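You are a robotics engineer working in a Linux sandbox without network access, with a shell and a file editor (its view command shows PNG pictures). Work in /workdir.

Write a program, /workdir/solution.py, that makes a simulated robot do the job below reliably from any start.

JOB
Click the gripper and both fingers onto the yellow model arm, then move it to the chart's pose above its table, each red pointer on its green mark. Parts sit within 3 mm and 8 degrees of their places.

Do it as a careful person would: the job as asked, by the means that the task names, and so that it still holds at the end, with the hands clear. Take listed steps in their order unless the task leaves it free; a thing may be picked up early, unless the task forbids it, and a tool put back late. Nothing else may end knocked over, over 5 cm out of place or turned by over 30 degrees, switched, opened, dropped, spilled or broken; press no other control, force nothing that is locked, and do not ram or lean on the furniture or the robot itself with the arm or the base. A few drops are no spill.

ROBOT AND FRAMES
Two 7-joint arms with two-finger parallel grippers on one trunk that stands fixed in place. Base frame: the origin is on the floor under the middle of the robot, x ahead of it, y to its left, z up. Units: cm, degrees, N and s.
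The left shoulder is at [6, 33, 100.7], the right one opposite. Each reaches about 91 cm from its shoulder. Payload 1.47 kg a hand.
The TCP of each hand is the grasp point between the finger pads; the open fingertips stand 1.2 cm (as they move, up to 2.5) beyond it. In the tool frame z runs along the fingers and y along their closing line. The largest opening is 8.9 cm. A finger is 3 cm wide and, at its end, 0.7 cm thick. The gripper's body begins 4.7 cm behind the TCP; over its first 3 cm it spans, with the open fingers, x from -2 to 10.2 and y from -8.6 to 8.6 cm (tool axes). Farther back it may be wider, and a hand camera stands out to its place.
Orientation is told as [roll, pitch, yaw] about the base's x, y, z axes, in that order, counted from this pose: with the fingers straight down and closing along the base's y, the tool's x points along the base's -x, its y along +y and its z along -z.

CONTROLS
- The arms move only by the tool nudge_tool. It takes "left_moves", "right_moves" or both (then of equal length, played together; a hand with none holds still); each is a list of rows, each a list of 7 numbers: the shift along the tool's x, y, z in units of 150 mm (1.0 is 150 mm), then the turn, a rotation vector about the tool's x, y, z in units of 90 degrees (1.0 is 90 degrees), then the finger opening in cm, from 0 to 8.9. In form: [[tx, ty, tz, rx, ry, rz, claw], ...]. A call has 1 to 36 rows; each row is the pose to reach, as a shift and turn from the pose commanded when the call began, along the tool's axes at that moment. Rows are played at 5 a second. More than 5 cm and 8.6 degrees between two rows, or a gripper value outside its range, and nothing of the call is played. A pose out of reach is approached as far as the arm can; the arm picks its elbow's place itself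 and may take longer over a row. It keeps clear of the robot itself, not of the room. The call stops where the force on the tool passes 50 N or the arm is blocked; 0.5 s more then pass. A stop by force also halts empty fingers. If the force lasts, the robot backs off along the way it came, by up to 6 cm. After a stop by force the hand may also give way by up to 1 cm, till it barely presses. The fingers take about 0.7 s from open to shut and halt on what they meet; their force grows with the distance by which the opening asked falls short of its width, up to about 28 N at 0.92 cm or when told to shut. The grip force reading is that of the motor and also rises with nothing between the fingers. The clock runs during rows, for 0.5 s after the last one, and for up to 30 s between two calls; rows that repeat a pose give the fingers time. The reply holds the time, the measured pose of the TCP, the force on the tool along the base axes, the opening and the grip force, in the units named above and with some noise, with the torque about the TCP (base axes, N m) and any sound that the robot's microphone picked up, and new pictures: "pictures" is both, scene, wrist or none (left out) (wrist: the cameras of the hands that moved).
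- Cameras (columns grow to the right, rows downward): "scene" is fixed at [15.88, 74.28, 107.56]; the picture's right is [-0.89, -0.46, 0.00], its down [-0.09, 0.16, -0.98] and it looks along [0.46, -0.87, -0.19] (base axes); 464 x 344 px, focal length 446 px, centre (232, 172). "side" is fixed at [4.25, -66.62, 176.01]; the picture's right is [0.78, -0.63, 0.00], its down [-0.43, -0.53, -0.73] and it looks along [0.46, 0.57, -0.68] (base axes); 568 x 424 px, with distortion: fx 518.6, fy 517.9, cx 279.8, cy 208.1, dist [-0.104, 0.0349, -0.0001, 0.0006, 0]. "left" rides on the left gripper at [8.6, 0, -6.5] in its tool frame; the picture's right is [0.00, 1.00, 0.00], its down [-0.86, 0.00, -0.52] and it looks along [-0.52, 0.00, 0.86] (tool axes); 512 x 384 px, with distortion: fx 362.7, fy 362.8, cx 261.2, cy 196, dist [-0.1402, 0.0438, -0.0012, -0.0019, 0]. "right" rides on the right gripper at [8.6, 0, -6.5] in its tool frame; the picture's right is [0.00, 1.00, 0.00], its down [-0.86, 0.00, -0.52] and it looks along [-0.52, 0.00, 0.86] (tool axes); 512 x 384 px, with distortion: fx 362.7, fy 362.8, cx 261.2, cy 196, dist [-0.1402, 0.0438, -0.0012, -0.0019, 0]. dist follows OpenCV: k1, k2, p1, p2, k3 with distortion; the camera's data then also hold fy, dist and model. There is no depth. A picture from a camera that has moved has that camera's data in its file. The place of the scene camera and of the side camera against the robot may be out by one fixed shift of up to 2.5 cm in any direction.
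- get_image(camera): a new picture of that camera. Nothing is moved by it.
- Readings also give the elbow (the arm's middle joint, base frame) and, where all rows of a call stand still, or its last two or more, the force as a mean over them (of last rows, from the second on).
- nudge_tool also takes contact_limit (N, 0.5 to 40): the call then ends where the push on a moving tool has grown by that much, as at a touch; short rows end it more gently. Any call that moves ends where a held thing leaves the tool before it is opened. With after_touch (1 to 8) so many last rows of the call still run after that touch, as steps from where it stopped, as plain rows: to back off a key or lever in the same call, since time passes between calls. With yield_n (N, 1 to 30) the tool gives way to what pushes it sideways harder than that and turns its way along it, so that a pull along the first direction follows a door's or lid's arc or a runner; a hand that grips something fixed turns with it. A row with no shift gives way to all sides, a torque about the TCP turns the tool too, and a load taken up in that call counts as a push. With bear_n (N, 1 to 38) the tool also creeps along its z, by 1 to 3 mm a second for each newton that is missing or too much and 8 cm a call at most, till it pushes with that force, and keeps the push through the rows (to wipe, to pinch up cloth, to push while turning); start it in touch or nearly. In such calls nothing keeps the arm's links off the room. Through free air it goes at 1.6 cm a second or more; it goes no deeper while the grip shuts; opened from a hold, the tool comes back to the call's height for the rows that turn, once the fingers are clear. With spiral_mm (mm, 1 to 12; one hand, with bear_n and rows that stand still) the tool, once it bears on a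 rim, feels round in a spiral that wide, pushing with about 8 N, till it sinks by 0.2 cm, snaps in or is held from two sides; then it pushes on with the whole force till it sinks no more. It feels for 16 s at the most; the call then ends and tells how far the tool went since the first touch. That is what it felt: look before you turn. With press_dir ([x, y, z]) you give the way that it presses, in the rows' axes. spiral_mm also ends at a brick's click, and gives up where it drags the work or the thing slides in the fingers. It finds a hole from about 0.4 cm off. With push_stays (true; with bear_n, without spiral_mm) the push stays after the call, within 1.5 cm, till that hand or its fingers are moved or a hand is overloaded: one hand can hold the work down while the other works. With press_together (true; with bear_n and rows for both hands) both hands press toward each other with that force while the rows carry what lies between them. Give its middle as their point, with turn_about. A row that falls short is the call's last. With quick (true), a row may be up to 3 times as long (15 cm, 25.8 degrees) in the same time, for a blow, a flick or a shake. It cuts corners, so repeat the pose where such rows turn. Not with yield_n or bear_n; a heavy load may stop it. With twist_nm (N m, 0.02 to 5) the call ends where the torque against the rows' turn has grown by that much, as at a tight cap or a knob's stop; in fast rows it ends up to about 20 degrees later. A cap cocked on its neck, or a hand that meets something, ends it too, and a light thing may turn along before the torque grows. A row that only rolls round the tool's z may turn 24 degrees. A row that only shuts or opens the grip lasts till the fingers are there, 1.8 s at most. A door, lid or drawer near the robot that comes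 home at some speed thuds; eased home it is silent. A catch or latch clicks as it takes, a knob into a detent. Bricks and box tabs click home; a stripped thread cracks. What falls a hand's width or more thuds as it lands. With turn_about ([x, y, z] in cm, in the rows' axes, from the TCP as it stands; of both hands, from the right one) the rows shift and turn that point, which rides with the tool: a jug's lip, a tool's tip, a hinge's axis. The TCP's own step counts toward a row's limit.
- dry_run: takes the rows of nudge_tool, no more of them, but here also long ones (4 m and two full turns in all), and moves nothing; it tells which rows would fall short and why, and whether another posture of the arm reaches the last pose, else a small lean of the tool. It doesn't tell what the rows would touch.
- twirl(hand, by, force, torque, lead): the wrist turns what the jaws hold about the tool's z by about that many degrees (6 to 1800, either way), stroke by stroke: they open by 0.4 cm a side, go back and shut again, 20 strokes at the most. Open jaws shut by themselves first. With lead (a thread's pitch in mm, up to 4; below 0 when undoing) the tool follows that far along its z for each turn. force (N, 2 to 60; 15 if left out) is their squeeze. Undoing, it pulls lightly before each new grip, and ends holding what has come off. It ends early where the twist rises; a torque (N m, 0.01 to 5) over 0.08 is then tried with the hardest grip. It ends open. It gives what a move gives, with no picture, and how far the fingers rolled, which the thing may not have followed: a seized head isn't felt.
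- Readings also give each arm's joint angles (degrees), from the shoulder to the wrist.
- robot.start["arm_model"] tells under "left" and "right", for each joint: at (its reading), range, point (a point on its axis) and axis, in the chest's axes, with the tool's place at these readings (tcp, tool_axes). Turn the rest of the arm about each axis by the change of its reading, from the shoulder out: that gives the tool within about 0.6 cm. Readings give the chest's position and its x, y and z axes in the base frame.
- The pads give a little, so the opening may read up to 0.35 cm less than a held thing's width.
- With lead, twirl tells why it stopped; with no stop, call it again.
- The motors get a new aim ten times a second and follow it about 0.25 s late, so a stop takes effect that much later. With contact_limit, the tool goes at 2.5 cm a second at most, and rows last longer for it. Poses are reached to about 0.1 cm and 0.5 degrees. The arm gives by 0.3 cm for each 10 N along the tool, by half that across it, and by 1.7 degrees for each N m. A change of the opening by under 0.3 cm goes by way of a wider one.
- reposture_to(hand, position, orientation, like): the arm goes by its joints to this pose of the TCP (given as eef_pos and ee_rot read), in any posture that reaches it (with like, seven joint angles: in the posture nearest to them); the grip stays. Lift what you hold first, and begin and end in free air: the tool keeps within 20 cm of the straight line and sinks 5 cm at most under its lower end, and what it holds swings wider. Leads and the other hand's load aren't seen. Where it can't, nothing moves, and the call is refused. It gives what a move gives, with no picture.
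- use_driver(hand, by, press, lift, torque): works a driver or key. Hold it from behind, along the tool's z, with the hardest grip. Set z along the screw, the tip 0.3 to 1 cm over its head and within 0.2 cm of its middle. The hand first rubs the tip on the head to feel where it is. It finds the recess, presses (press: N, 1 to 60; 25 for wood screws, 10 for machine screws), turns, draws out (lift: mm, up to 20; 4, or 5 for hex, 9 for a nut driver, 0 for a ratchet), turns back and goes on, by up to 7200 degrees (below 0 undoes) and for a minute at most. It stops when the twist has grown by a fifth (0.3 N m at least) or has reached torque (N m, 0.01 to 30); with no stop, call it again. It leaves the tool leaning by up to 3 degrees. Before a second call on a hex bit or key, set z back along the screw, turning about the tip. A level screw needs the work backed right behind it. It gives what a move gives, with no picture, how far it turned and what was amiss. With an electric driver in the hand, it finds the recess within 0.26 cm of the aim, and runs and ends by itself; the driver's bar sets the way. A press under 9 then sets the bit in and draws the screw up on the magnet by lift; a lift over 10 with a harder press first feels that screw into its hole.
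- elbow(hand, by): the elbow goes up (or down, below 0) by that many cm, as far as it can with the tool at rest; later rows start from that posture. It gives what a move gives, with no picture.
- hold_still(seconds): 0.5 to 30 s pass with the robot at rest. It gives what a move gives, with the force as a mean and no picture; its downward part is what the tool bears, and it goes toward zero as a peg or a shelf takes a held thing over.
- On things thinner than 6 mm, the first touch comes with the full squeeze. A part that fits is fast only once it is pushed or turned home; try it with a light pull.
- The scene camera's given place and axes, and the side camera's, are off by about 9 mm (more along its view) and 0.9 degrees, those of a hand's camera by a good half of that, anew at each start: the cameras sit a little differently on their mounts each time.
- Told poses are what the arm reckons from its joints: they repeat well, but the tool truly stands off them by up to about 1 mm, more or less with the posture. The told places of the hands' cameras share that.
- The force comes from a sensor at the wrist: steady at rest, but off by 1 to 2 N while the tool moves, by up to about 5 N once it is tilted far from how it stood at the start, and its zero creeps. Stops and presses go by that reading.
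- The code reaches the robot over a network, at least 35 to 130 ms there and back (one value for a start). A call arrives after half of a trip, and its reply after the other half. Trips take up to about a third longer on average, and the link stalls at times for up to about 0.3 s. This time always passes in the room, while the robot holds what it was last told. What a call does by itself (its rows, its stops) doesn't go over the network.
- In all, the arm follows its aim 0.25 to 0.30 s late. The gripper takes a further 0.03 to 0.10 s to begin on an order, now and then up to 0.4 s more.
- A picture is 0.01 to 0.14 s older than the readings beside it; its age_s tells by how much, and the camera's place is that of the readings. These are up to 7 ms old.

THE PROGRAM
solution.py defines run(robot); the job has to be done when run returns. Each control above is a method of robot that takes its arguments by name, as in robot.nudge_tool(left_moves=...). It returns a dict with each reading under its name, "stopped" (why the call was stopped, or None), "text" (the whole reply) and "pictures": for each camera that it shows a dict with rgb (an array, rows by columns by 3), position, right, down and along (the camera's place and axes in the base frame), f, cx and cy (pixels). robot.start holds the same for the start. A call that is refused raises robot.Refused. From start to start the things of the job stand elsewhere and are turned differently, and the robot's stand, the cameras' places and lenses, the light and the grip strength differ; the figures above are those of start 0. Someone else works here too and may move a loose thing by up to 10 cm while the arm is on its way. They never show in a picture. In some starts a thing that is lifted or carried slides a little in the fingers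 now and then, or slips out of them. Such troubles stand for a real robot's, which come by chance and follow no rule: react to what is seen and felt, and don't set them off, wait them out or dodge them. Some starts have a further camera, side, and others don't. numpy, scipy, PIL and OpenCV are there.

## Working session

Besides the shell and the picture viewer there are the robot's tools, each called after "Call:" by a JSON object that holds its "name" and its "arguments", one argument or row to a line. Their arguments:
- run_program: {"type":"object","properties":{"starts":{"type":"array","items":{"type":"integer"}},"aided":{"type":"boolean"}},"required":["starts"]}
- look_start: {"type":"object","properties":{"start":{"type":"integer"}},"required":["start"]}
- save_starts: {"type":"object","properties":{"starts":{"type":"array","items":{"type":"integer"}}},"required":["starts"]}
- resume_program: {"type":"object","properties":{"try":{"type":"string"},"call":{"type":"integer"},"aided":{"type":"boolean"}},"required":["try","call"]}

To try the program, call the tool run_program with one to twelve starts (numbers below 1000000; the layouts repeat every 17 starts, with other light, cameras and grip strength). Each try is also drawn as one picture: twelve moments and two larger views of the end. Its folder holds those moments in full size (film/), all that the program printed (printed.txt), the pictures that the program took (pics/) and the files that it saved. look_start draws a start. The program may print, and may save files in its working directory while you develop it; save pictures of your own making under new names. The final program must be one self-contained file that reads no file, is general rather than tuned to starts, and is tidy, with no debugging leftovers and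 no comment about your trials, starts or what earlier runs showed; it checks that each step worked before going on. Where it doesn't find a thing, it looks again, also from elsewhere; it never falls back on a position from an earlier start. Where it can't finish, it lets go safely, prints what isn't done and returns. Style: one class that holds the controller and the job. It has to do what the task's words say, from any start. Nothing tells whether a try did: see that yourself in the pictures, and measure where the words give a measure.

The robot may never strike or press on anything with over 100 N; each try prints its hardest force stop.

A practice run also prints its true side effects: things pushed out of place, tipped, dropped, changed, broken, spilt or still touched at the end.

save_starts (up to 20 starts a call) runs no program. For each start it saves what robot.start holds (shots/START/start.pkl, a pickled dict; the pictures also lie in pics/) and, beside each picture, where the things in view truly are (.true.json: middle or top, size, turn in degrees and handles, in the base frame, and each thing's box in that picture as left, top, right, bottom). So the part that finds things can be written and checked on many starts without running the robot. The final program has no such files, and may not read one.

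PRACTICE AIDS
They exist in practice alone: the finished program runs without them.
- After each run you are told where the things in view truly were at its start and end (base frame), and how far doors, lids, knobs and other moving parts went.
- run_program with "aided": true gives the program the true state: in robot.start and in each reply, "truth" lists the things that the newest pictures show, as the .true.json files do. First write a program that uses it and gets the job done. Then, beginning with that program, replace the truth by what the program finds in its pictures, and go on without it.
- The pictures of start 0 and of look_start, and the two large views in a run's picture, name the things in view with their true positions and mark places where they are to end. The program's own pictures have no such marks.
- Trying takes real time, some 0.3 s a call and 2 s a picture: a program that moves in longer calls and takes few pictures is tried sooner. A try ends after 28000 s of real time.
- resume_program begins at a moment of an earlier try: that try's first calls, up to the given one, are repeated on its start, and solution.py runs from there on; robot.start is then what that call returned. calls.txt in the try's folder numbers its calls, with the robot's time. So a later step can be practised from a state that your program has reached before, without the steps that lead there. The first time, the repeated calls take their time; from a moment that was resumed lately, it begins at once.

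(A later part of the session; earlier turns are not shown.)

```bash
cd /workdir/dev; cat src/a_head* src/b_geom* src/c_shapes*
```

```text
from functools import lru_cache
from types import SimpleNamespace

import cv2
import numpy as np
from scipy.optimize import least_squares
from scipy.spatial import cKDTree
from scipy.spatial.transform import Rotation

X, Y, Z = np.eye(3)
HANDS = ("left", "right")
OTHER = {"left": "right", "right": "left"}


# ---------------------------------------------------------------------------- poses and solids

def unit(v):
    return np.asarray(v, float) / np.linalg.norm(v, axis=-1, keepdims=True)


def frame(origin=(0, 0, 0), axes=np.eye(3)):
    pose = np.eye(4)
    pose[:3, :3], pose[:3, 3] = axes, origin
    return pose


def shift(x=0.0, y=0.0, z=0.0):
    return frame((x, y, z))


def turn(axis, degrees):
    return frame(axes=Rotation.from_rotvec(np.radians(degrees) * np.asarray(axis)).as_matrix())


def small_move(step):
    """The pose for a shift (cm) and a rotation vector (degrees)."""
    return frame(step[:3], Rotation.from_rotvec(np.radians(step[3:6])).as_matrix())


def inv(pose):
    return np.linalg.inv(pose)


def apply(pose, points):
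    return np.asarray(points, float) @ np.swapaxes(pose[..., :3, :3], -1, -2) + (
        pose[:3, 3] if pose.ndim == 2 else pose[..., None, :3, 3])


def difference(a, b):
    """Shift (cm) and rotation vector (degrees) from pose a to pose b, in the axes of a."""
    step = inv(a) @ b
    return np.r_[step[:3, 3], np.degrees(Rotation.from_matrix(step[:3, :3]).as_rotvec())]


def gap(a, b):
    step = difference(a, b)
    return np.linalg.norm(step[:3]), np.linalg.norm(step[3:])


def roll_pitch_yaw(pose):
    yaw = np.degrees(np.arctan2(pose[1, 0], pose[0, 0]))
    rest = turn(Z, -yaw) @ pose
    return [np.degrees(np.arctan2(-rest[1, 2], rest[1, 1])), np.degrees(np.arctan2(-rest[2, 0], rest[0, 0])), yaw]


def interpolate(poses, step=2.0, angle=5.0):
    """The poses with enough others between them."""
    out = [poses[0]]
    for a, b in zip(poses, poses[1:]):
        far, turned = gap(a, b)
        count = int(max(1, np.ceil(far / step - 1e-6), np.ceil(turned / angle - 1e-6)))
        out += [a @ small_move(difference(a, b) * k / count) for k in range(1, count + 1)]
    return out


def solid(pose, size, radius=0.0):
    """A box whose edges along z are rounded; this also gives cylinders and links."""
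    return SimpleNamespace(pose=pose, half=np.asarray(size, float) / 2, radius=radius)


def cylinder(pose, radius, length):
    return solid(pose, (2 * radius, 2 * radius, length), radius)


def bar(a, b, width, depth):
    """A bar with round ends from a to b, both in the y-z plane; its depth lies along x."""
    along = unit(np.subtract(b, a))
    pose = frame(np.add(a, b) / 2, np.column_stack([along, np.cross(X, along), X]))
    return solid(pose, (np.linalg.norm(np.subtract(b, a)) + width, width, depth), width / 2)


def placed(pose, solids):
    return [solid(pose @ s.pose, 2 * s.half, s.radius) for s in solids]


def distance(points, solids):
    """Signed distance of each point to the nearest solid."""
    points = np.asarray(points, np.float32)
    nearest = np.full(points.shape[:-1], 1e3, np.float32)
    for s in solids:
        pose = s.pose.astype(np.float32)
        d = np.abs((points - pose[:3, 3]) @ pose[:3, :3]) - (s.half - s.radius * (X + Y)).astype(np.float32)
        x, y, z = d[..., 0], d[..., 1], d[..., 2]
        flat = np.hypot(np.maximum(x, 0), np.maximum(y, 0)) + np.minimum(np.maximum(x, y), 0) - np.float32(s.radius)
        full = np.hypot(np.maximum(flat, 0), np.maximum(z, 0)) + np.minimum(np.maximum(flat, z), 0)
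        np.minimum(nearest, full, out=nearest)
    return nearest


def hidden(eye, points, solids, spare=0.05):
    """Whether a solid lies on the line of sight from the eye to each point."""
    points = np.asarray(points, float)
    blocked = np.zeros(len(points), bool)
    end = 1 - spare / np.linalg.norm(points - eye, axis=1)
    for s in solids:
        start = (eye - s.pose[:3, 3]) @ s.pose[:3, :3]
        ray = (points - eye) @ s.pose[:3, :3] + 1e-12
        one, other = (-s.half - start) / ray, (s.half - start) / ray
        enter = np.maximum(np.minimum(one, other).max(1), 0)
        leave = np.minimum(np.maximum(one, other).min(1), end)
        hit = np.flatnonzero((enter < leave) & ~blocked)
        if s.radius > 0.35 and len(hit):
            share = enter[hit, None] + (leave - enter)[hit, None] * np.linspace(0.05, 0.95, 9)
            inside = distance(eye + share[..., None] * (points[hit] - eye)[:, None], [s])
            hit = hit[inside.min(1) < -0.01]
        blocked[hit] = True
    return blocked


def outline(s, spacing):
    """Points round the solid's cross-section, with their outward normals."""
    return rounded_rectangle(*(s.half[:2] - s.radius), s.radius, spacing)


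@lru_cache(maxsize=None)
def rounded_rectangle(a, b, r, spacing):
    points, normals = [], []
    for k, (reach, side) in enumerate([(a, b), (b, a), (a, b), (b, a)]):
        out = turn(Z, 90 * k)[:3, 0]
        along = np.cross(Z, out)
        count = int(np.ceil(2 * side / spacing - 1e-6))
        for t in (np.arange(count) + 0.5) / max(count, 1):
            points.append(out * (reach + r) + along * side * (2 * t - 1))
            normals.append(out)
        count = int(round(r * np.pi / 2 / spacing))
        for t in (np.arange(count) + 0.5) / max(count, 1) * np.pi / 2:
            normals.append(out * np.cos(t) + along * np.sin(t))
            points.append(out * reach + along * side + r * normals[-1])
    return np.array(points), np.array(normals)


def contours(solids, eye, spacing):
    """Points on the edges and silhouettes that the solids turn toward the eye, with the edges' directions."""
    points, directions = [], []
    for s in solids:
        local = (eye - s.pose[:3, 3]) @ s.pose[:3, :3]
        rim, normals = outline(s, spacing)
        facing = ((local - rim) * normals).sum(1) > 0
        lines = []
        for end in (-1, 1):
            shown = facing | (end * local[2] > s.half[2])
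            lines.append((rim[shown] + end * s.half[2] * Z, np.cross(Z, normals[shown])))
        count = int(np.ceil(2 * s.half[2] / spacing))
        heights = ((np.arange(count) + 0.5) * 2 / count - 1)[:, None] * s.half[2] * Z
        for quadrant in np.array([[1, 1], [-1, 1], [-1, -1], [1, -1]]):
            corner = quadrant * (s.half[:2] - s.radius)
            away = local[:2] - corner
            if s.radius == 0:
                feet = [corner] if (away * quadrant > 0).any() else []
            else:
                swing = np.arccos(min(1.0, s.radius / (np.linalg.norm(away) + 1e-9)))
                outs = [np.array([np.cos(a), np.sin(a)]) for a in np.arctan2(away[1], away[0]) + [-swing, swing]]
                feet = [corner + s.radius * out for out in outs if (out * quadrant > 0).all()]
            lines += [(heights + [*foot, 0], np.tile(Z, (count, 1))) for foot in feet]
        points += [apply(s.pose, line) for line, _ in lines]
        directions += [along @ s.pose[:3, :3].T for _, along in lines]
    return np.concatenate(points), np.concatenate(directions)


def surface(solids, spacing):
    """Points spread over the solids' surfaces, corners included."""
    clouds = []
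    for s in solids:
        grid = np.meshgrid(*[np.linspace(-h, h, int(np.ceil(2 * h / spacing)) + 1) for h in s.half])
        points = np.stack(grid, -1).reshape(-1, 3)
        points = points[(np.abs(points) > s.half - 1e-6).any(1)]
        core = np.clip(points[:, :2], s.radius - s.half[:2], s.half[:2] - s.radius)
        beyond = np.linalg.norm(points[:, :2] - core, axis=1, keepdims=True)
        points[:, :2] = core + (points[:, :2] - core) * np.minimum(1, s.radius / np.maximum(beyond, 1e-9))
        clouds.append(apply(s.pose, points))
    cloud = np.concatenate(clouds)
    return cloud[distance(cloud, solids) > -0.1]


# ---------------------------------------------------------------------------- the robot's hand

def fingertip(opening):
    """How far the fingertips stand beyond the TCP."""
    return np.sqrt(5.5 ** 2 - (opening / 2 - 0.9) ** 2) - 3.0


def pad_solids(opening):
    return [solid(shift(0, side * (opening / 2 + 0.34), fingertip(opening) - 2), (3.0, 0.68, 4.0)) for side in (-1, 1)]


def hand_solids(opening):
    """The gripper with its camera, in the tool frame."""
    half, tip = opening / 2, fingertip(opening)
    swing = np.arcsin((half - 0.9) / 5.5) + 0.5
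    solids = pad_solids(opening) + [
        solid(shift(z=-6.85), (6.0, 10.2, 4.3), 1.2),
        solid(shift(z=-12), (7.5, 10.0, 6.0), 2.5),
        cylinder(shift(z=-19), 4.0, 8.0),
        solid(shift(-4.3, 0, -10), (2.8, 3.2, 3.8)),
        solid(shift(9.2, 0, -8.2) @ turn(Y, -31), (2.7, 2.7, 2.7)),
        solid(shift(5.9, 0, -10.8) @ turn(Y, -33), (5.6, 1.2, 1.2))]
    for side in (-1, 1):
        joint = (0, side * (half + 1.1), tip - 4.3)
        knuckle = (0, side * (3.5 + 4.7 * np.sin(swing)), -9.1 + 4.7 * np.cos(swing))
        solids += [solid(shift(0, side * (half + 0.95), tip - 2.7), (1.7, 0.7, 3.4)),
                   bar(joint, (0, side * 2.0, -7.6), 1.5, 2.9),
                   bar(joint, (0, side * (half + 2.6), tip - 6.1), 1.7, 1.5),
                   bar((0, side * (half + 2.6), tip - 6.1), knuckle, 1.3, 1.4),
                   bar(knuckle, (0, side * 3.5, -9.1), 1.3, 1.4)]
    return solids


# ---------------------------------------------------------------------------- the teaching kit
# The kit's frame lies on the board's top, on the turret's axis; the arm's joint axes run along its x at turret 0.

PITCH = 1.275
HOLES = (14, 21)
FIRST_HOLE = np.array([-12.98, -19.93, 0.0])
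BOARD = solid(shift(-4.7, -7.2, -0.5), (19, 28, 1))
PARKED = np.array([30.0, -60.0, 120.0, -60.0, 0.0])
DETENT = 30.0
SIDEWAYS = turn(Y, 90)


def link_frames(kit, joints):
    """Frames of the turret, boom, forearm, wrist and flange."""
    turret = kit @ turn(Z, joints[0])
    boom = turret @ shift(z=8.5) @ turn(X, joints[1])
    forearm = boom @ shift(z=12) @ turn(X, joints[2])
    wrist = forearm @ shift(z=12) @ turn(X, joints[3])
    flange = wrist @ shift(-1, 0, 3.4) @ turn(Z, joints[4])
    return [turret, boom, forearm, wrist, flange]


FIXTURE = [
    cylinder(shift(z=1.7), 4.3, 3.4),
    solid(turn(Z, -30) @ shift(-1, -18, 1.05), (7.4, 2.8, 2.1)),
    cylinder(turn(Z, -30) @ shift(-1, -18, 3.8), 0.45, 3.6)]
LINKS = [
    [cylinder(shift(z=4.2), 3.05, 1.4), solid(shift(1.45, 0, 6.5), (2.3, 4.0, 4.0)),
     cylinder(shift(1.45, 0, 8.5) @ SIDEWAYS, 2.3, 2.3)],
    [bar((-1, 0, -0.2), (-1, 0, 11.8), 4.2, 2.4), cylinder(shift(-2.35, 0, 0) @ SIDEWAYS, 1.7, 0.3),
     cylinder(shift(-2.35, 0, 12) @ SIDEWAYS, 1.5, 0.3)],
    [bar((1.35, 0, -0.23), (1.35, 0, 11.77), 3.35, 2.2), cylinder(shift(-2.35, 0, 12) @ SIDEWAYS, 1.2, 0.3)],
    [cylinder(shift(-1, 0, 0) @ SIDEWAYS, 1.5, 2.4), cylinder(shift(-1, 0, 1.7), 1.15, 1.4)],
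    [cylinder(shift(z=-0.5), 1.7, 1.0), solid(shift(z=0.35), (0.95, 1.64, 0.7))]]


# Each joint's dial: the link that bears its red pointer, the dial's middle and axis, and the way from there to
# the pointer. The joint's angle grows as the green mark's angle about that axis shrinks.
DIALS = [(0, (0, 0, 3.42), Z, (0, -3.7, 0)), (1, (-2.52, 0, 0), X, (0, 0, 1.25)), (1, (-2.52, 0, 12), -X, (0, 0, -1.1)),
         (3, (-2.52, 0, 0), X, (0, 0, 0.88)), (3, (-1, 0, 2.9), -Z, (-1.72, 0, 0))]


def kit_solids(kit, joints):
    solids = placed(kit, FIXTURE)
    for pose, link in zip(link_frames(kit, joints), LINKS):
        solids += placed(pose, link)
    return solids


# Each loose thing: its solids, the marks on them, how often it looks the same in a turn about its z, and the ways
# in which it can rest, from the handiest on. A part's origin is the point that comes to lie on its seat.
FINGER_SEATS = [shift(0, side * 1.3, 2.5) for side in (-1, 1)]
GRIPPER = SimpleNamespace(
    name="gripper", solids=[solid(shift(z=1.25), (2.6, 4.8, 2.5), 0.3)],
    marks=[cylinder(seat, 0.34, 0.02) for seat in FINGER_SEATS],
    symmetry=2, rests=[np.eye(4), turn(Y, 90), turn(X, 90), turn(Y, 180)])
FINGER = SimpleNamespace(
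    name="finger", solids=[solid(shift(z=1.42), (1.2, 1.2, 2.84)), cylinder(shift(z=-0.4), 0.3, 0.8)],
    marks=[solid(shift(z=2.99), (0.82, 0.82, 0.02))],
    symmetry=4, rests=[np.eye(4), turn(X, 90), turn(X, 180)])
STAND = SimpleNamespace(
    name="parts block", solids=[solid(shift(z=0.9), (4.8, 9.0, 1.8))], marks=[], symmetry=2, rests=[np.eye(4)])
PARTS = [(GRIPPER, np.eye(4))] + [(FINGER, seat) for seat in FINGER_SEATS]
# Where to try a seat, one after the other: so far along the pads, and so far across them.
FEELING = [(0, 0), (0, 0), (0.13, 0), (-0.13, 0), (0.06, 0.12), (-0.06, -0.12), (-0.06, 0.12), (0.06, -0.12),
           (0.26, 0), (-0.26, 0), (0.39, 0), (-0.39, 0)]


def drawn(kind, pose):
    return placed(pose, kind.solids + kind.marks)


def middle(kind, pose):
    return apply(pose, kind.solids[0].pose[:3, 3])


def lowest(solids):
    return min(s.pose[2, 3] - np.abs(s.pose[2, :3]) @ s.half for s in solids)


def resting(kind, rest):
    """The thing's pose when it rests that way with its body over the origin."""
    return shift(*-middle(kind, rest)[:2], -lowest(drawn(kind, rest))) @ rest


def grasps(kind, floors):
    """Ways to grip the thing with the pads above the floors, which are planes (normal, height) in its frame."""
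    half, centre = kind.solids[0].half, middle(kind, np.eye(4))
    side, depth = (v.ravel() for v in np.meshgrid(np.arange(-1.5, 1.51, 0.1), np.arange(-1.2, 1.51, 0.1)))
    found = []
    for closing in (X, -X, Y, -Y) + (Z, -Z) * (kind is GRIPPER):
        width = 2 * abs(closing @ half)
        face = (np.indices((9, 9, 9)).reshape(3, -1).T - 4) / 4.5 * half
        face = face[abs(face @ closing) < 1e-6]
        for tilt in range(0, 360, 15):
            approach = turn(closing, tilt)[:3, :3] @ np.roll(abs(closing), 1)
            across = np.cross(closing, approach)
            tips = centre + side[:, None] * across + depth[:, None] * approach
            allowed = depth + abs(approach) @ half < 3.9
            for normal, height in floors:
                dip = 1.5 * abs(normal @ across) + (width / 2 + 0.7) * abs(normal @ closing) + 4 * max(0, normal @ approach)
                allowed &= tips @ normal - dip >= height
            bearing = (np.clip(0.5 + (1.5 - abs(face @ across - side[:, None])) / 0.3, 0, 1)
                       * np.clip(0.5 + (depth[:, None] - face @ approach) / 0.3, 0, 1)).mean(1)
            area = np.where(allowed, bearing * 8 * half.prod() / width, 0)
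            best = np.argmax(area - 0.15 * abs(side) - 0.1 * depth)
            if area[best] > 0.85:
                pose = frame(tips[best] - fingertip(width) * approach, np.column_stack([across, closing, approach]))
                found.append(SimpleNamespace(pose=pose, width=width, cost=max(0.0, 2.6 - area[best])))
    return found
```

```bash
cd /workdir/dev; cat src/d_cam* src/d_edge* src/e_kin*
```

```text
# ---------------------------------------------------------------------------- pictures

def make_view(picture, hand=None, tool=None, opening=None):
    left, _, right = np.linalg.svd(np.column_stack([picture["right"], picture["down"], picture["along"]]))
    told = frame(picture["position"], left @ right)
    rgb = np.asarray(picture["rgb"], np.float32)
    return SimpleNamespace(
        rgb=rgb, log=np.log(rgb + 8), told=told, pose=told, hand=hand, tool=tool, opening=opening,
        focal=np.array([picture["f"], picture.get("fy", picture["f"])]),
        centre=np.array([picture["cx"], picture["cy"]]), dist=np.array(picture.get("dist", np.zeros(5)), float))


def project(view, points, pose=None):
    """Pixels of the points; those behind or far beside the camera land outside the picture."""
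    pose = view.pose if pose is None else pose
    local = (np.asarray(points, float) - pose[:3, 3]) @ pose[:3, :3]
    depth = np.maximum(local[..., 2], 1e-3)
    x, y = np.clip(local[..., 0] / depth, -1.5, 1.5), np.clip(local[..., 1] / depth, -1.5, 1.5)
    k1, k2, p1, p2, k3 = view.dist
    r = x * x + y * y
    gain = 1 + r * (k1 + r * (k2 + r * k3))
    bent = [x * gain + 2 * p1 * x * y + p2 * (r + 2 * x * x), y * gain + p1 * (r + 2 * y * y) + 2 * p2 * x * y]
    return np.stack(bent, -1) * view.focal + view.centre


def in_picture(view, pixels, border=2):
    height, width = view.rgb.shape[:2]
    return ((pixels >= border) & (pixels <= np.array([width, height]) - 1 - border)).all(-1)


def sample(image, pixels, mode=cv2.INTER_LINEAR):
    """The image's values at a 2-D array of pixel positions."""
    pixels = pixels.astype(np.float32)
    return cv2.remap(image, pixels[..., 0], pixels[..., 1], mode, borderMode=cv2.BORDER_REPLICATE)


def silhouette(view, solids, grow):
    """Mask of the pixels that the solids cover."""
    mask = np.zeros(view.rgb.shape[:2], np.uint8)
    for s in solids:
        points = surface([s], 1.5)
        points = points[apply(inv(view.pose), points)[:, 2] > 1]
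        if len(points) > 2:
            cv2.fillConvexPoly(mask, cv2.convexHull(project(view, points).round().astype(np.int32)), 1)
    return cv2.dilate(mask, np.ones((2 * grow + 1,) * 2, np.uint8))


def own_fingers(view):
    solids = hand_solids(view.opening)
    return placed(view.tool, solids[:2] + solids[8:])


def plan_grid(low, high, cell, height):
    """Points of a level grid; its rows run along x and its columns along y."""
    x, y = np.meshgrid(np.arange(low[0], high[0], cell), np.arange(low[1], high[1], cell), indexing="ij")
    return np.stack([x, y, np.full_like(x, height)], -1)


def from_above(view, grid, covered):
    """The log picture laid onto the grid, and where that is valid."""
    pixels = project(view, grid)
    valid = in_picture(view, pixels) & (sample(covered, pixels, cv2.INTER_NEAREST) == 0)
    return sample(view.log, pixels, cv2.INTER_CUBIC), valid


def blur(image, sigma):
    return cv2.GaussianBlur(image, (0, 0), sigma)


def warmth(log):
    return log[..., 0] - log[..., 2]


# ---------------------------------------------------------------------------- the pegboard

def dark_dots(view, height, low, high, covered):
    """Small round dark spots on the level plane at that height."""
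    cell = 0.08
    grid = plan_grid(low, high, cell, height)
    image, valid = from_above(view, grid, covered)
    grey = image.mean(2)
    smooth = blur(grey, 1.7)
    xx, yy, xy = (cv2.Sobel(smooth, cv2.CV_32F, *order) for order in ((2, 0), (0, 2), (1, 1)))
    weaker = (xx + yy) / 2 - np.hypot((xx - yy) / 2, xy)
    depth = blur(grey, 4.0) - smooth
    found = (depth == cv2.dilate(depth, np.ones((9, 9), np.uint8))) & (depth > 0.015) & (weaker > 0.25 * (xx + yy))
    found &= cv2.erode(valid.astype(np.uint8), np.ones((9, 9), np.uint8), borderValue=0) > 0
    rows, columns = np.nonzero(found)
    spots = grid[rows, columns]
    for axis, (dr, dc) in enumerate(((1, 0), (0, 1))):
        before, at, after = (depth[rows + k * dr, columns + k * dc] for k in (-1, 0, 1))
        spots[:, axis] += cell * (before - after) / (2 * (before - 2 * at + after) - 1e-9)
    return spots


def hole_lattice(spots):
    """The spots that lie on one square lattice of the board's pitch, and their indices in it."""
    if len(spots) < 30:
        return None
    flat = spots[:, :2]
    pairs = cKDTree(flat).query_pairs(1.14 * PITCH, output_type="ndarray")
    steps = (flat[pairs[:, 1]] - flat[pairs[:, 0]]) @ [1, 1j]
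    pairs, steps = pairs[abs(steps) > 0.86 * PITCH], steps[abs(steps) > 0.86 * PITCH]
    if len(steps) < 30:
        return None
    fourth = (steps / abs(steps)) ** 4
    heading = max(np.exp(1j * np.linspace(0, 2 * np.pi, 36)), key=lambda h: (abs(fourth - h) < 0.4).sum())
    square = abs(fourth - heading) < 0.5
    step = np.median(abs(steps[square])) * np.exp(1j * np.angle(fourth[square].sum()) / 4)
    links = np.bincount(pairs[square].ravel(), minlength=len(flat))
    support = [links[near].sum() for near in cKDTree(flat).query_ball_point(flat, 2.5 * PITCH)]
    seed = flat[np.argmax(support * (links >= 3))]
    index = ((flat - seed) @ [1, 1j]) / step
    index = np.c_[index.real, index.imag]
    for radius in (2.5, 4, 6, 9, 13, 26, 26):
        keep = (abs(index - index.round()).max(1) < 0.13) & (np.linalg.norm(index, axis=1) < radius) & (links >= 1)
        if keep.sum() < 8:
            return None
        terms = np.c_[flat - seed, np.ones(len(flat))]
        if radius > 6:
            terms = np.c_[terms, terms[:, :2] ** 2, terms[:, 0] * terms[:, 1]]
        index = terms @ np.linalg.lstsq(terms[keep], index[keep].round(), rcond=None)[0]
    keep = (abs(index - index.round()).max(1) < 0.1) & (links >= 2)
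    return (spots[keep], index[keep].round().astype(int)) if keep.sum() >= 30 else None


def hole_points(index):
    return FIRST_HOLE + PITCH * np.c_[index, np.zeros(len(index))]


def fit_level_pose(local, seen):
    """The level pose that carries the local points onto the seen ones."""
    a, b = ((p[:, :2] - p[:, :2].mean(0)) @ [1, 1j] for p in (local, seen))
    pose = turn(Z, np.degrees(np.angle(np.vdot(a, b))))
    pose[:3, 3] = (seen - apply(pose, local)).mean(0)
    return pose


def match_board(view, spots, index, covered):
    """Tries every way to lay the board over the lattice; gives the best one's pose and its score."""
    rim, outward = outline(BOARD, 1.0)
    rim = apply(BOARD.pose, rim + 0.5 * Z)
    probes = np.r_[rim - 0.45 * outward, rim + 1.5 * outward - Z]
    wanted = np.r_[-np.ones(len(rim)), np.ones(len(rim))]
    grey = np.median(warmth(sample(view.log, project(view, spots)[None])))
    best = (None, -1.0)
    for _ in range(4):
        index = index[:, ::-1] * [-1, 1]
        index = index - index.min(0)
        table = np.zeros(index.max(0) + 2 * np.array(HOLES), np.float32)
        table[tuple((index + HOLES).T)] = 1
        free = distance(hole_points(np.indices(HOLES).reshape(2, -1).T) + 0.2 * Z, FIXTURE).reshape(HOLES) > 0
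        votes = cv2.matchTemplate(table, np.where(free, 1, -3).astype(np.float32), cv2.TM_CCORR)
        for place in np.argsort(-votes, axis=None)[:6]:
            local = index + HOLES - np.unravel_index(place, votes.shape)
            on = ((local >= 0) & (local < HOLES)).all(1)
            kit = fit_level_pose(hole_points(local[on]), spots[on])
            points = apply(kit, probes)
            pixels = project(view, points)
            seen = in_picture(view, pixels) & (sample(covered, pixels[None], cv2.INTER_NEAREST)[0] == 0)
            seen &= ~hidden(view.pose[:3, 3], points, kit_solids(kit, PARKED))
            woody = np.clip((warmth(sample(view.log, pixels[None]))[0] - grey) / 0.15 - 1, -1, 1)
            score = votes.flat[place] / free.sum() * (woody * wanted)[seen].sum() / len(probes)
            if score > best[1]:
                best = (kit, score)
    return best


def board_holes(view, kit, joints):
    """The board's holes that the view shows, as points of the kit and as pixels."""
    covered = silhouette(view, own_fingers(view) + kit_solids(kit, joints), 3)
    corners = apply(kit @ BOARD.pose, outline(BOARD, 2.0)[0])
    lattice = hole_lattice(dark_dots(view, kit[2, 3], corners.min(0) - 1.5, corners.max(0) + 1.5, covered))
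    if lattice is None:
        return None
    spots, index = lattice
    local = (apply(inv(kit), spots) - FIRST_HOLE)[:, :2] / PITCH
    index = min(((index @ np.linalg.matrix_power([[0, 1], [-1, 0]], k)) for k in range(4)),
                key=lambda turned: np.var(local - turned, axis=0).sum())
    start = np.median(local - index, axis=0)
    options = [index + start.round().astype(int) + (i, j) for i in (-1, 0, 1) for j in (-1, 0, 1)]
    index = max(options, key=lambda option: ((option >= 0) & (option < HOLES)).all(1).sum()
                - 4 * np.abs(np.median(local - option, axis=0)).max())
    on = ((index >= 0) & (index < HOLES)).all(1)
    return hole_points(index[on]), project(view, spots[on])


def calibrate(sightings, kit):
    """The kit's pose and each hand camera's offset from its told place, from views of the board's holes."""
    def unpack(v):
        mounts = {hand: small_move(v[4 + 6 * k:10 + 6 * k]) for k, hand in enumerate(HANDS)}
        return kit @ small_move(np.r_[v[:3], 0, 0, v[3]]), mounts

    def errors(v):
        board, mounts = unpack(v)
        out = [v[4:16] / np.tile([0.4] * 3 + [0.5] * 3, 2)]
        for k, (view, points, pixels) in enumerate(sightings):
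            wobble = v[16 + 6 * k:22 + 6 * k]
            miss = project(view, apply(board, points), view.told @ small_move(wobble) @ mounts[view.hand]) - pixels
            miss /= np.sqrt(1 + (miss ** 2).sum(1, keepdims=True) / softness ** 2) ** 0.5
            out += [miss.ravel() / 0.25, wobble / ([0.025] * 3 + [0.04] * 3)]
        return np.concatenate(out)

    values = np.zeros(16 + 6 * len(sightings))
    for softness in (20.0, 0.4):
        values = least_squares(errors, values, method="lm", xtol=1e-4, ftol=1e-5).x
    return unpack(values)


# ---------------------------------------------------------------------------- fitting solids to pictures

def find_edges(view, pixels, normals, reach):
    """How far along its normal each pixel's best edge lies, and how clear that edge is (0 to 1)."""
    steps = np.arange(-reach - 1, reach + 1.01, 0.5)
    lines = pixels[:, None] + normals[:, None] * steps[:, None]
    along = normals[:, None, ::-1] * [-1, 1]
    profile = sum(sample(view.rgb, lines + side * along, cv2.INTER_CUBIC) for side in (-1.4, 0, 1.4)) / 3
    slope = np.linalg.norm(profile[:, 2:] - profile[:, :-2], axis=2)
    clarity = 1 - np.exp(-(slope[:, 1:-1] / (4 + 0.09 * profile[:, 2:-2].mean(2))) ** 2 / 2)
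    clarity *= (slope[:, 1:-1] >= slope[:, :-2]) & (slope[:, 1:-1] > slope[:, 2:])
    best = np.argmax(clarity * slope[:, 1:-1] ** 0.3 * np.exp(-(steps[2:-2] / reach) ** 2), axis=1)
    rows = np.arange(len(pixels))
    before, at, after = (slope[rows, best + k] for k in range(3))
    between = np.clip((before - after) / (2 * (before - 2 * at + after) - 1e-6), -0.5, 0.5)
    return steps[best + 2] + 0.5 * between, clarity[rows, best]


def shown_contours(view, solids, others):
    """The solids' edge points that the view shows: their solid's number, place in it, pixel and normal."""
    eye = view.pose[:3, 3]
    far = min(np.linalg.norm(s.pose[:3, 3] - eye) for s in solids)
    spacing = 0.1 * 2 ** np.round(np.log2(max(1.0, far / 12, max(s.half.max() for s in solids) / 2)))
    parts = [contours([s], eye, spacing) for s in solids]
    owners = np.concatenate([np.full(len(points), k) for k, (points, _) in enumerate(parts)])
    local = np.concatenate([apply(inv(s.pose), points) / s.half for s, (points, _) in zip(solids, parts)])
    points, directions = (np.concatenate(column) for column in zip(*parts))
    pixels = project(view, points)
    along = project(view, points + 0.02 * directions) - pixels
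    keep = in_picture(view, pixels, 4) & (np.linalg.norm(along, axis=1) > 0.004 * view.focal[0] / far)
    keep[keep] = ~hidden(eye, points[keep], solids + others + own_fingers(view), 0.1)
    return owners[keep], local[keep], pixels[keep], unit(along[keep])[:, ::-1] * [-1, 1]


def fit_edges(views, model, spread, others=(), reaches=(6, 4, 2.5, 1.5, 1.5)):
    """Fits the values of a model, which gives solids for them, to the edges in the views.

    The values start from zero and are expected within their spread. Gives them with each view's share of found edges.
    """
    values, spread = np.zeros(len(spread)), np.asarray(spread, float)
    for reach in reaches:
        trials = [model(values + 0.01 * nudge) for nudge in np.r_[[0 * spread], np.eye(len(spread))]]
        maps = np.array([[s.pose[:3] * [*s.half, 1] for s in solids] for solids in trials])
        slopes, offsets, weights, shares = [np.zeros((0, len(spread)))], [[]], [[]], []
        for view in views:
            owners, local, pixels, normals = shown_contours(view, trials[0], list(others))
            if len(owners) < 8:
                shares.append(np.nan)
                continue
            offset, clarity = find_edges(view, pixels, normals, reach)
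            moved = np.einsum("tnij,nj->tni", maps[1:, owners], np.c_[local, np.ones(len(local))])
            slopes.append(((project(view, moved) - pixels) * normals).sum(2).T / 0.01)
            offsets.append(offset)
            weights.append(clarity * min(1.0, 150 / len(owners)))
            shares.append(np.mean(clarity * np.exp(-(offset / 1.2) ** 2)))
        slopes, offsets, weights = np.concatenate(slopes), np.concatenate(offsets), np.concatenate(weights)
        step = 0 * values
        for _ in range(5):
            trust = weights / (1 + ((offsets - slopes @ step) / (0.4 * reach)) ** 2) ** 2
            step = np.linalg.solve((slopes.T * trust) @ slopes + np.diag(spread ** -2.0),
                                   (slopes.T * trust) @ offsets - values / spread ** 2)
        values = values + step
    return values, np.array(shares)


# ---------------------------------------------------------------------------- the robot's arms

FINGERS_DOWN = frame(axes=np.diag([-1.0, 1.0, -1.0]))
# Balls round the arm and the hand: the link, the place seen from the shoulder with all joints at zero, the radius.
BALLS = np.array([
    [0, 0, 0, 0, 7.5], [1, 0, 7, 0, 7], [1, 0, 6, 9, 6], [1, 0, 0, 16, 6], [2, 1, 0, 23, 6], [2, 5.3, 0, 29.3, 6],
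    [3, 5.3, -8.5, 29.3, 6], [3, 1, -5.5, 35, 5.2], [3, -2.5, 0, 39, 5.2], [4, -2.5, 0, 45, 5.2], [4, -2.5, 0, 50, 5.2],
    [4, -2.5, -1, 57, 4.8], [4, -2.5, -4.5, 55, 4.8], [4, -2.5, -7, 59.5, 4.5], [4, -2.5, -7, 63.5, 4.8],
    [5, -2.5, 0, 63.5, 5.2], [5, -10.1, 0, 61.5, 5.6], [5, -9, 0, 68, 5.6], [6, -10.1, 0, 74, 5.2]])
HAND_BALLS = np.array([[0, 0, -12, 6.5], [0, 0, -5.5, 8.5], [0, 0, 0, 5.5], [8.5, 0, -8.5, 3.5]])
BALL_LINKS = np.r_[BALLS[:, 0], np.full(len(HAND_BALLS), 7)].astype(int)
BALL_RADII = np.r_[BALLS[:, 4], HAND_BALLS[:, 3]]


def make_chain(start, hand):
    model = start["arm_model"][hand]
    chest = frame(start["chest position"], np.transpose(start["chest axes"]))
    left, _, right = np.linalg.svd(np.transpose(model["tool_axes"]))
    axes = unit(model["axis"] @ chest[:3, :3].T)
    low, high = np.transpose(model["range"])
    chain = SimpleNamespace(axes=axes, skews=np.cross(np.eye(3), axes[:, None]), points=apply(chest, model["point"]),
                            at=np.array(model["at"]), low=low, high=high, tool=chest @ frame(model["tcp"], left @ right))
    upright = link_poses(chain, np.zeros((1, 7)))[0]
    chain.balls = np.r_[[apply(inv(upright[int(link)]), chain.points[0] + chest[:3, :3] @ place) for link, *place, _ in BALLS],
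                        HAND_BALLS[:, :3]]
    return chain


def link_poses(chain, postures):
    """For each posture, how the seven links have moved from where the chain has them, and the tool's pose."""
    angles = np.radians(postures - chain.at)[..., None, None]
    poses = np.tile(np.eye(4), (len(postures), 8, 1, 1))
    poses[:, :7, :3, :3] += np.sin(angles) * chain.skews + (1 - np.cos(angles)) * (chain.skews @ chain.skews)
    poses[:, :7, :3, 3] = chain.points - (poses[:, :7, :3, :3] @ chain.points[..., None])[..., 0]
    poses[:, 7] = chain.tool
    for k in range(1, 8):
        poses[:, k] = poses[:, k - 1] @ poses[:, k]
    return poses


def tool_poses(chain, postures):
    return link_poses(chain, np.reshape(postures, (-1, 7)))[:, 7]


def arm_balls(chain, postures):
    poses = link_poses(chain, np.reshape(postures, (-1, 7)))[:, BALL_LINKS]
    return (poses[..., :3, :3] @ chain.balls[..., None])[..., 0] + poses[..., :3, 3]


def joint_step(chain, postures, goals, damping):
    """The least joint motion toward the goal poses, as the arm itself picks it; also the miss and the Jacobian."""
    poses = link_poses(chain, postures)
    tools, axes = poses[:, 7], (poses[:, :7, :3, :3] @ chain.axes[..., None])[..., 0]
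    points = (poses[:, :7, :3, :3] @ chain.points[..., None])[..., 0] + poses[:, :7, :3, 3]
    spin = goals[..., :3, :3] @ np.swapaxes(tools[:, :3, :3], 1, 2)
    sine = (spin[:, [2, 0, 1], [1, 2, 0]] - spin[:, [1, 2, 0], [2, 0, 1]]) / 2
    size = np.linalg.norm(sine, axis=1, keepdims=True) + 1e-9
    angle = np.arctan2(size, (np.trace(spin, axis1=1, axis2=2)[:, None] - 1) / 2)
    miss = np.c_[(goals[..., :3, 3] - tools[:, :3, 3]) / 30, sine / size * angle]
    jacobian = np.concatenate([np.cross(axes, tools[:, None, :3, 3] - points) / 30, axes], 2)
    gram = np.swapaxes(jacobian, 1, 2) @ jacobian
    step = np.degrees(jacobian @ np.linalg.solve(gram + damping * np.eye(6), miss[..., None]))[..., 0]
    step *= np.minimum(1, 25 / (np.abs(step).max(1, keepdims=True) + 1e-9))
    return step, np.linalg.norm(miss, axis=1), gram


def strain(chain, postures, gram):
    """How awkward each posture is; infinite near a joint's end or where the arm is stretched or folded."""
    room = np.minimum(postures - chain.low, chain.high - postures)
    room[:, 3] = np.minimum(postures[:, 3] - 24, 180 - postures[:, 3])
    agility = np.sqrt(np.abs(np.linalg.eigvalsh(gram)[:, 0]))
    cost = (np.maximum(0, 40 - room) ** 2).sum(1) / 500 + np.maximum(0, 0.25 - agility) * 12
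    cost += (postures[:, 2] / 90) ** 2 * 0.6
    return np.where((room.min(1) > 15) & (agility > 0.07) & (np.abs(postures[:, 2]) < 125), cost, np.inf)


def solve_postures(chain, goals, now):
    """Several postures for each goal pose, with their strain."""
    toward = goals[:, :3, 3] - 25 * goals[:, :3, 2] - chain.points[0]
    heading = np.degrees(np.arctan2(toward[:, 1], toward[:, 0])) * chain.axes[0, 2]
    seeds = np.array([[swing, -abs(swing) / 3, -swing * 0.8, 110, roll, bend, 0]
                      for swing in (-40, 0, 40, 80) for roll, bend in ((0, 70), (-120, 60), (120, 60), (0, -40))], float)
    seeds = seeds + heading[:, None, None] * np.eye(7)[0]
    postures = np.concatenate([seeds, np.tile(now, (len(goals), 1, 1))], 1)
    count = postures.shape[1]
    postures, goals = postures.reshape(-1, 7), np.repeat(goals, count, 0)
    for k in range(26):
        step, miss, gram = joint_step(chain, postures, goals, 0.02 if k < 14 else 1e-4)
        postures = postures + step
        postures[:, ::2] = (postures[:, ::2] + 180) % 360 - 180
        postures[:, 1::2] = np.clip(postures[:, 1::2], chain.low[1::2] + [16, 40, 16], chain.high[1::2] - 16)
    cost = np.where(miss < 1e-3, strain(chain, postures, gram), np.inf)
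    return postures.reshape(-1, count, 7), cost.reshape(-1, count)


def parking_posture(chain, now):
    """An easy posture with the hand raised beside its shoulder, clear of the table."""
    side = np.sign(chain.points[0, 1])
    goals = np.array([shift(24, side * 52, 114) @ turn(Z, yaw) @ FINGERS_DOWN for yaw in range(0, 360, 45)])
    postures, costs = solve_postures(chain, goals, now)
    return postures.reshape(-1, 7)[np.argmin(costs + np.abs(postures - now).max(2) / 200)]


def follow(chain, postures, path):
    """The postures that the arm goes through along the path from each of these, and the worst strain."""
    trail, worst = [], np.zeros(len(postures))
    for goal in path:
        for _ in range(3):
            step, miss, gram = joint_step(chain, postures, goal, 1e-4)
            postures = postures + step
        worst = np.maximum(worst, np.where(miss < 2e-3, strain(chain, postures, gram), np.inf))
        trail.append(postures)
    return np.stack(trail, 1), worst


def straight(corners, step=3.0):
    """Postures along straight lines in joint space."""
    lines = [np.linspace(a, b, int(np.abs((b - a) * [1, 1, 1, 0.8, 0.6, 0.6, 0.3]).max() / step) + 2)
             for a, b in zip(corners, corners[1:])]
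    return np.concatenate(lines)
```

```bash
cd /workdir/dev; cat src/f_room* src/g_find*
```

```text
# ---------------------------------------------------------------------------- the room round the kit

TABLE = 74.0
TALLEST = 27.5
GROUND_SPARE = 0.3  # The ground's height is known well, so a hand may come nearer to it than to other things.
MAP_CELL = 1.0
MAP = plan_grid((0, -100), (115, 100), MAP_CELL, TABLE)
# Per hand: where its camera stands, what it looks at (both in the kit's frame) and how it is rolled.
SURVEY = {
    "right": [((-27, -14, 36), (-8, -10, 0), -10), ((-22, -30, 36), (-9, -25, 0), -50),
              ((-9, -32, 30), (-5, -10, 0), 0), ((-13, -10, 34), (-8, -10, 0), -130), ((-26, 2, 26), (-7, -9, 0), -70)],
    "left": [((-28, 2, 34), (-10, -2, 0), 10), ((-14, 24, 31), (-5, 2, 0), -10), ((-8, 17, 35), (-1, 8, 0), 150),
             ((-15, -3, 34), (-11, -4, 0), 130), ((-24, -14, 26), (-6, -5, 0), 70)]}


def disc(radius):
    return cv2.getStructuringElement(cv2.MORPH_ELLIPSE, (2 * radius + 1,) * 2)


def on_map(values, points):
    cells = np.clip(((points[..., :2] - MAP[0, 0, :2]) / MAP_CELL).round().astype(int), 0, np.array(MAP.shape[:2]) - 1)
    return values[cells[..., 0], cells[..., 1]]


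def bare_table(view, kit, joints):
    """The cells of the map where the view shows plain wood."""
    covered = silhouette(view, own_fingers(view) + kit_solids(kit, joints), 3)
    image, valid = from_above(view, MAP, covered)
    board = valid & (distance(MAP + 0.5 * Z, placed(kit, [BOARD])) < 0)
    if board.sum() < 30:
        return np.zeros(MAP.shape[:2], bool)
    tint = warmth(image) - np.median(warmth(image)[board])
    wood = valid & (tint > 0.25) & (tint < 1.0) & (image.mean(2) > np.median(image.mean(2)[board]) - 0.7)
    return cv2.morphologyEx(wood.astype(np.uint8), cv2.MORPH_OPEN, disc(2)) > 0


def room_heights(bare, front, left):
    """How high things may stand on each cell.

    Whatever is not known as bare rises from its edge more steeply than the leaning chart does, and upright at its sides.
    """
    bare = cv2.morphologyEx((bare | (MAP[..., 0] < front)).astype(np.uint8), cv2.MORPH_CLOSE, disc(4))
    heights = np.minimum(TALLEST, 2.2 * MAP_CELL * cv2.distanceTransform(1 - bare, cv2.DIST_L2, 3))
    walls = cv2.dilate(heights * (MAP[..., 1] < left), np.ones((1, 19), np.uint8)) * (1 - bare)
    return np.maximum(heights, walls)


# ---------------------------------------------------------------------------- finding loose things

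SEARCH_CELL = 0.14


def edge_field(views, grid):
    """The mean direction of the edges that the views show on a level grid, as doubled angles."""
    total, count = np.zeros(grid.shape[:2], np.complex64), np.zeros(grid.shape[:2], np.float32)
    size = grid.shape[1::-1]
    coarse = cv2.resize(grid, (size[0] // 6, size[1] // 6))
    for view in views:
        pixels = cv2.resize(project(view, coarse).astype(np.float32), size)
        valid = in_picture(view, pixels, 3) & (sample(view.covered, pixels, cv2.INTER_NEAREST) == 0)
        image = blur(sample(view.log, pixels), 0.6)
        along_x, along_y = (cv2.Sobel(image, cv2.CV_32F, *order, scale=0.25) for order in ((0, 1), (1, 0)))
        doubled = (along_x ** 2 - along_y ** 2).sum(2) + 2j * (along_x * along_y).sum(2)
        total += valid * doubled / (abs(doubled) + 0.03)
        count += valid
    return total / (count + 0.7)


def rectangles(field, size, turns):
    """For each cell, how well a rectangle of that size fits there at best, and at which of the turns."""
    reach = int(np.hypot(*size) / 2 / SEARCH_CELL) + 3
    rim, normals = rounded_rectangle(size[0] / 2, size[1] / 2, 0.0, 0.05)
    weights = normals[:, :2] ** 2 / (normals[:, :2] ** 2).sum(0) @ [0.5, -0.5]
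    scores = []
    for yaw in turns:
        kernel = np.zeros((2 * reach + 1,) * 2, np.float32)
        np.add.at(kernel, tuple((apply(turn(Z, yaw), rim)[:, :2] / SEARCH_CELL).round().astype(int).T + reach), weights)
        scores.append(cv2.filter2D((field * np.complex64(np.exp(-2j * np.radians(yaw)))).real, -1, kernel))
    return np.max(scores, 0), np.asarray(turns)[np.argmax(scores, 0)]


def guesses(views, kind, rest, low, high, level):
    """Likely poses of a thing that rests that way on a level between two corners, each with its merit."""
    pose = resting(kind, rest)
    size = 2 * np.abs(pose[:3, :3]) @ kind.solids[0].half
    grid = plan_grid(low - size.max(), high + size.max(), SEARCH_CELL, level + middle(kind, pose)[2] + size[2] / 2)
    turns = np.arange(0, 90 if abs(size[0] - size[1]) < 0.2 else 180, 15 if size[:2].max() < 3 else 6)
    score, yaw = rectangles(edge_field(views, grid), size[:2], turns)
    peaks = (score == cv2.dilate(score, np.ones((13, 13), np.uint8))) & (score > 0.2)
    peaks &= ((grid[..., :2] >= low) & (grid[..., :2] <= high)).all(2)
    return [(merit, shift(x, y, level) @ turn(Z, angle) @ pose)
            for merit, (x, y, _), angle in zip(score[peaks], grid[peaks], yaw[peaks])]


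def mean_share(shares):
    seen = shares[np.isfinite(shares)]
    return seen.mean() if len(seen) else np.nan


def refine(views, kind, pose, others, spread=(0.4, 0.4, 0.07, 10), reaches=(3, 2, 1.5)):
    """Slides and turns a resting thing till it fits the views; gives its pose and the share of its edges found."""
    centre = shift(*middle(kind, pose))

    def moved(v):
        return centre @ shift(*v[:3]) @ turn(Z, v[3]) @ inv(centre) @ pose

    values, shares = fit_edges(views, lambda v: drawn(kind, moved(v)), spread, others, reaches)
    return moved(values), mean_share(shares)


def colours_at(views, points, others):
    """The log colour at each point in each view; not a number where the view doesn't show it."""
    colours = np.full((len(views), len(points), 3), np.nan)
    for view, row in zip(views, colours):
        pixels = project(view, points)
        seen = in_picture(view, pixels) & ~hidden(view.pose[:3, 3], points, others + own_fingers(view), 0.12)
        row[seen] = sample(view.log, pixels[None])[0][seen]
    return colours


def stands_out(views, kind, pose, others):
    """Whether the thing has the colour of its kind, compared with the ground round it."""
    inside = apply(pose @ kind.solids[0].pose, (np.indices((3, 3, 3)).reshape(3, -1).T - 1) * kind.solids[0].half * 0.6)
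    ground = middle(kind, pose) + outline(cylinder(np.eye(4), kind.solids[0].half.max() + 2.5, 1), 1.0)[0]
    ground[:, 2] = lowest(drawn(kind, pose))
    own, near = (colours_at(views, points, solids).reshape(-1, 3)
                 for points, solids in ((inside, others), (ground, others + placed(pose, kind.solids))))
    if min(np.isfinite(own).sum(), np.isfinite(near).sum()) < 30:
        return False
    own, near = np.nanmedian(own, axis=0), np.nanmedian(near, axis=0)
    return (own.mean() < near.mean() - 0.35) == (kind is GRIPPER)


def openings_seen(views, pose, others):
    """How clearly the views show the gripper's two holes and its socket where that pose puts them."""
    solids, total = others + placed(pose, GRIPPER.solids), 0.0
    for seat, (across, along) in [(seat, (0.7, 0.7)) for seat in FINGER_SEATS] + [(np.eye(4), (0.9, 1.3))]:
        spots = np.array([[1, 0, 0], [-1, 0, 0], [0, 1, 0], [0, -1, 0]]) * [across, along, 0]
        shade = colours_at(views, apply(pose @ seat, np.r_[0.2 * spots, spots]), solids).mean(2)
        shade = shade[np.isfinite(shade).all(1)]
        dips = np.abs(np.median(shade[:, 4:], axis=1) - np.median(shade[:, :4], axis=1))
        total += np.clip(dips - 0.1, -0.1, 0.2).sum() / (len(dips) + 1)
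    return total


def settle(views, kind, pose, others):
    """Of the poses that fill the same box as this one, the one that the views bear out best, with its share."""
    centre = shift(*middle(kind, pose))
    yaws = range(0, 90, 30) if kind is FINGER and abs(pose[2, 2]) > 0.5 else (0,)
    turned = [centre @ turn(Z, yaw) @ inv(centre) @ pose for yaw in yaws]
    if kind is FINGER and abs(pose[2, 2]) < 0.5:
        turned.append(centre @ turn(Z, 180) @ inv(centre) @ pose)
    pose, share = max((refine(views, kind, option, others) for option in turned), key=lambda fit: np.nan_to_num(fit[1]))
    if kind is GRIPPER:
        body = kind.solids[0].pose
        rolled = [pose @ body @ turn(Y, roll) @ inv(body) for roll in range(0, 360, 90)]
        pose, share = refine(views, kind, max(rolled, key=lambda option: openings_seen(views, option, others)), others)
    return pose, share


def green_marks(views, kit, joints, others):
    """For each joint, the turn that brings its pointer onto the green mark; not a number where none is seen."""
    angles, turns = np.arange(-180, 180, 2.0), []
    for link, centre, axis, pointer in DIALS:
        ring = centre + Rotation.from_rotvec(np.radians(angles)[:, None] * axis).apply(pointer)
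        colours = colours_at(views, apply(link_frames(kit, joints)[link], ring), others)
        green = colours[..., 1] - colours[..., ::2].max(2) > 0.18
        share = green.sum(0) / (np.isfinite(colours[..., 0]).sum(0) + 0.5)
        peak = angles[np.argmax(sum(np.roll(share, k) for k in range(-4, 5)))]
        offsets = (angles - peak + 180) % 360 - 180
        share = share * (abs(offsets) < 22)
        turns.append(peak + offsets @ share / share.sum() if share.sum() > 1.5 else np.nan)
    return np.array(turns)
```

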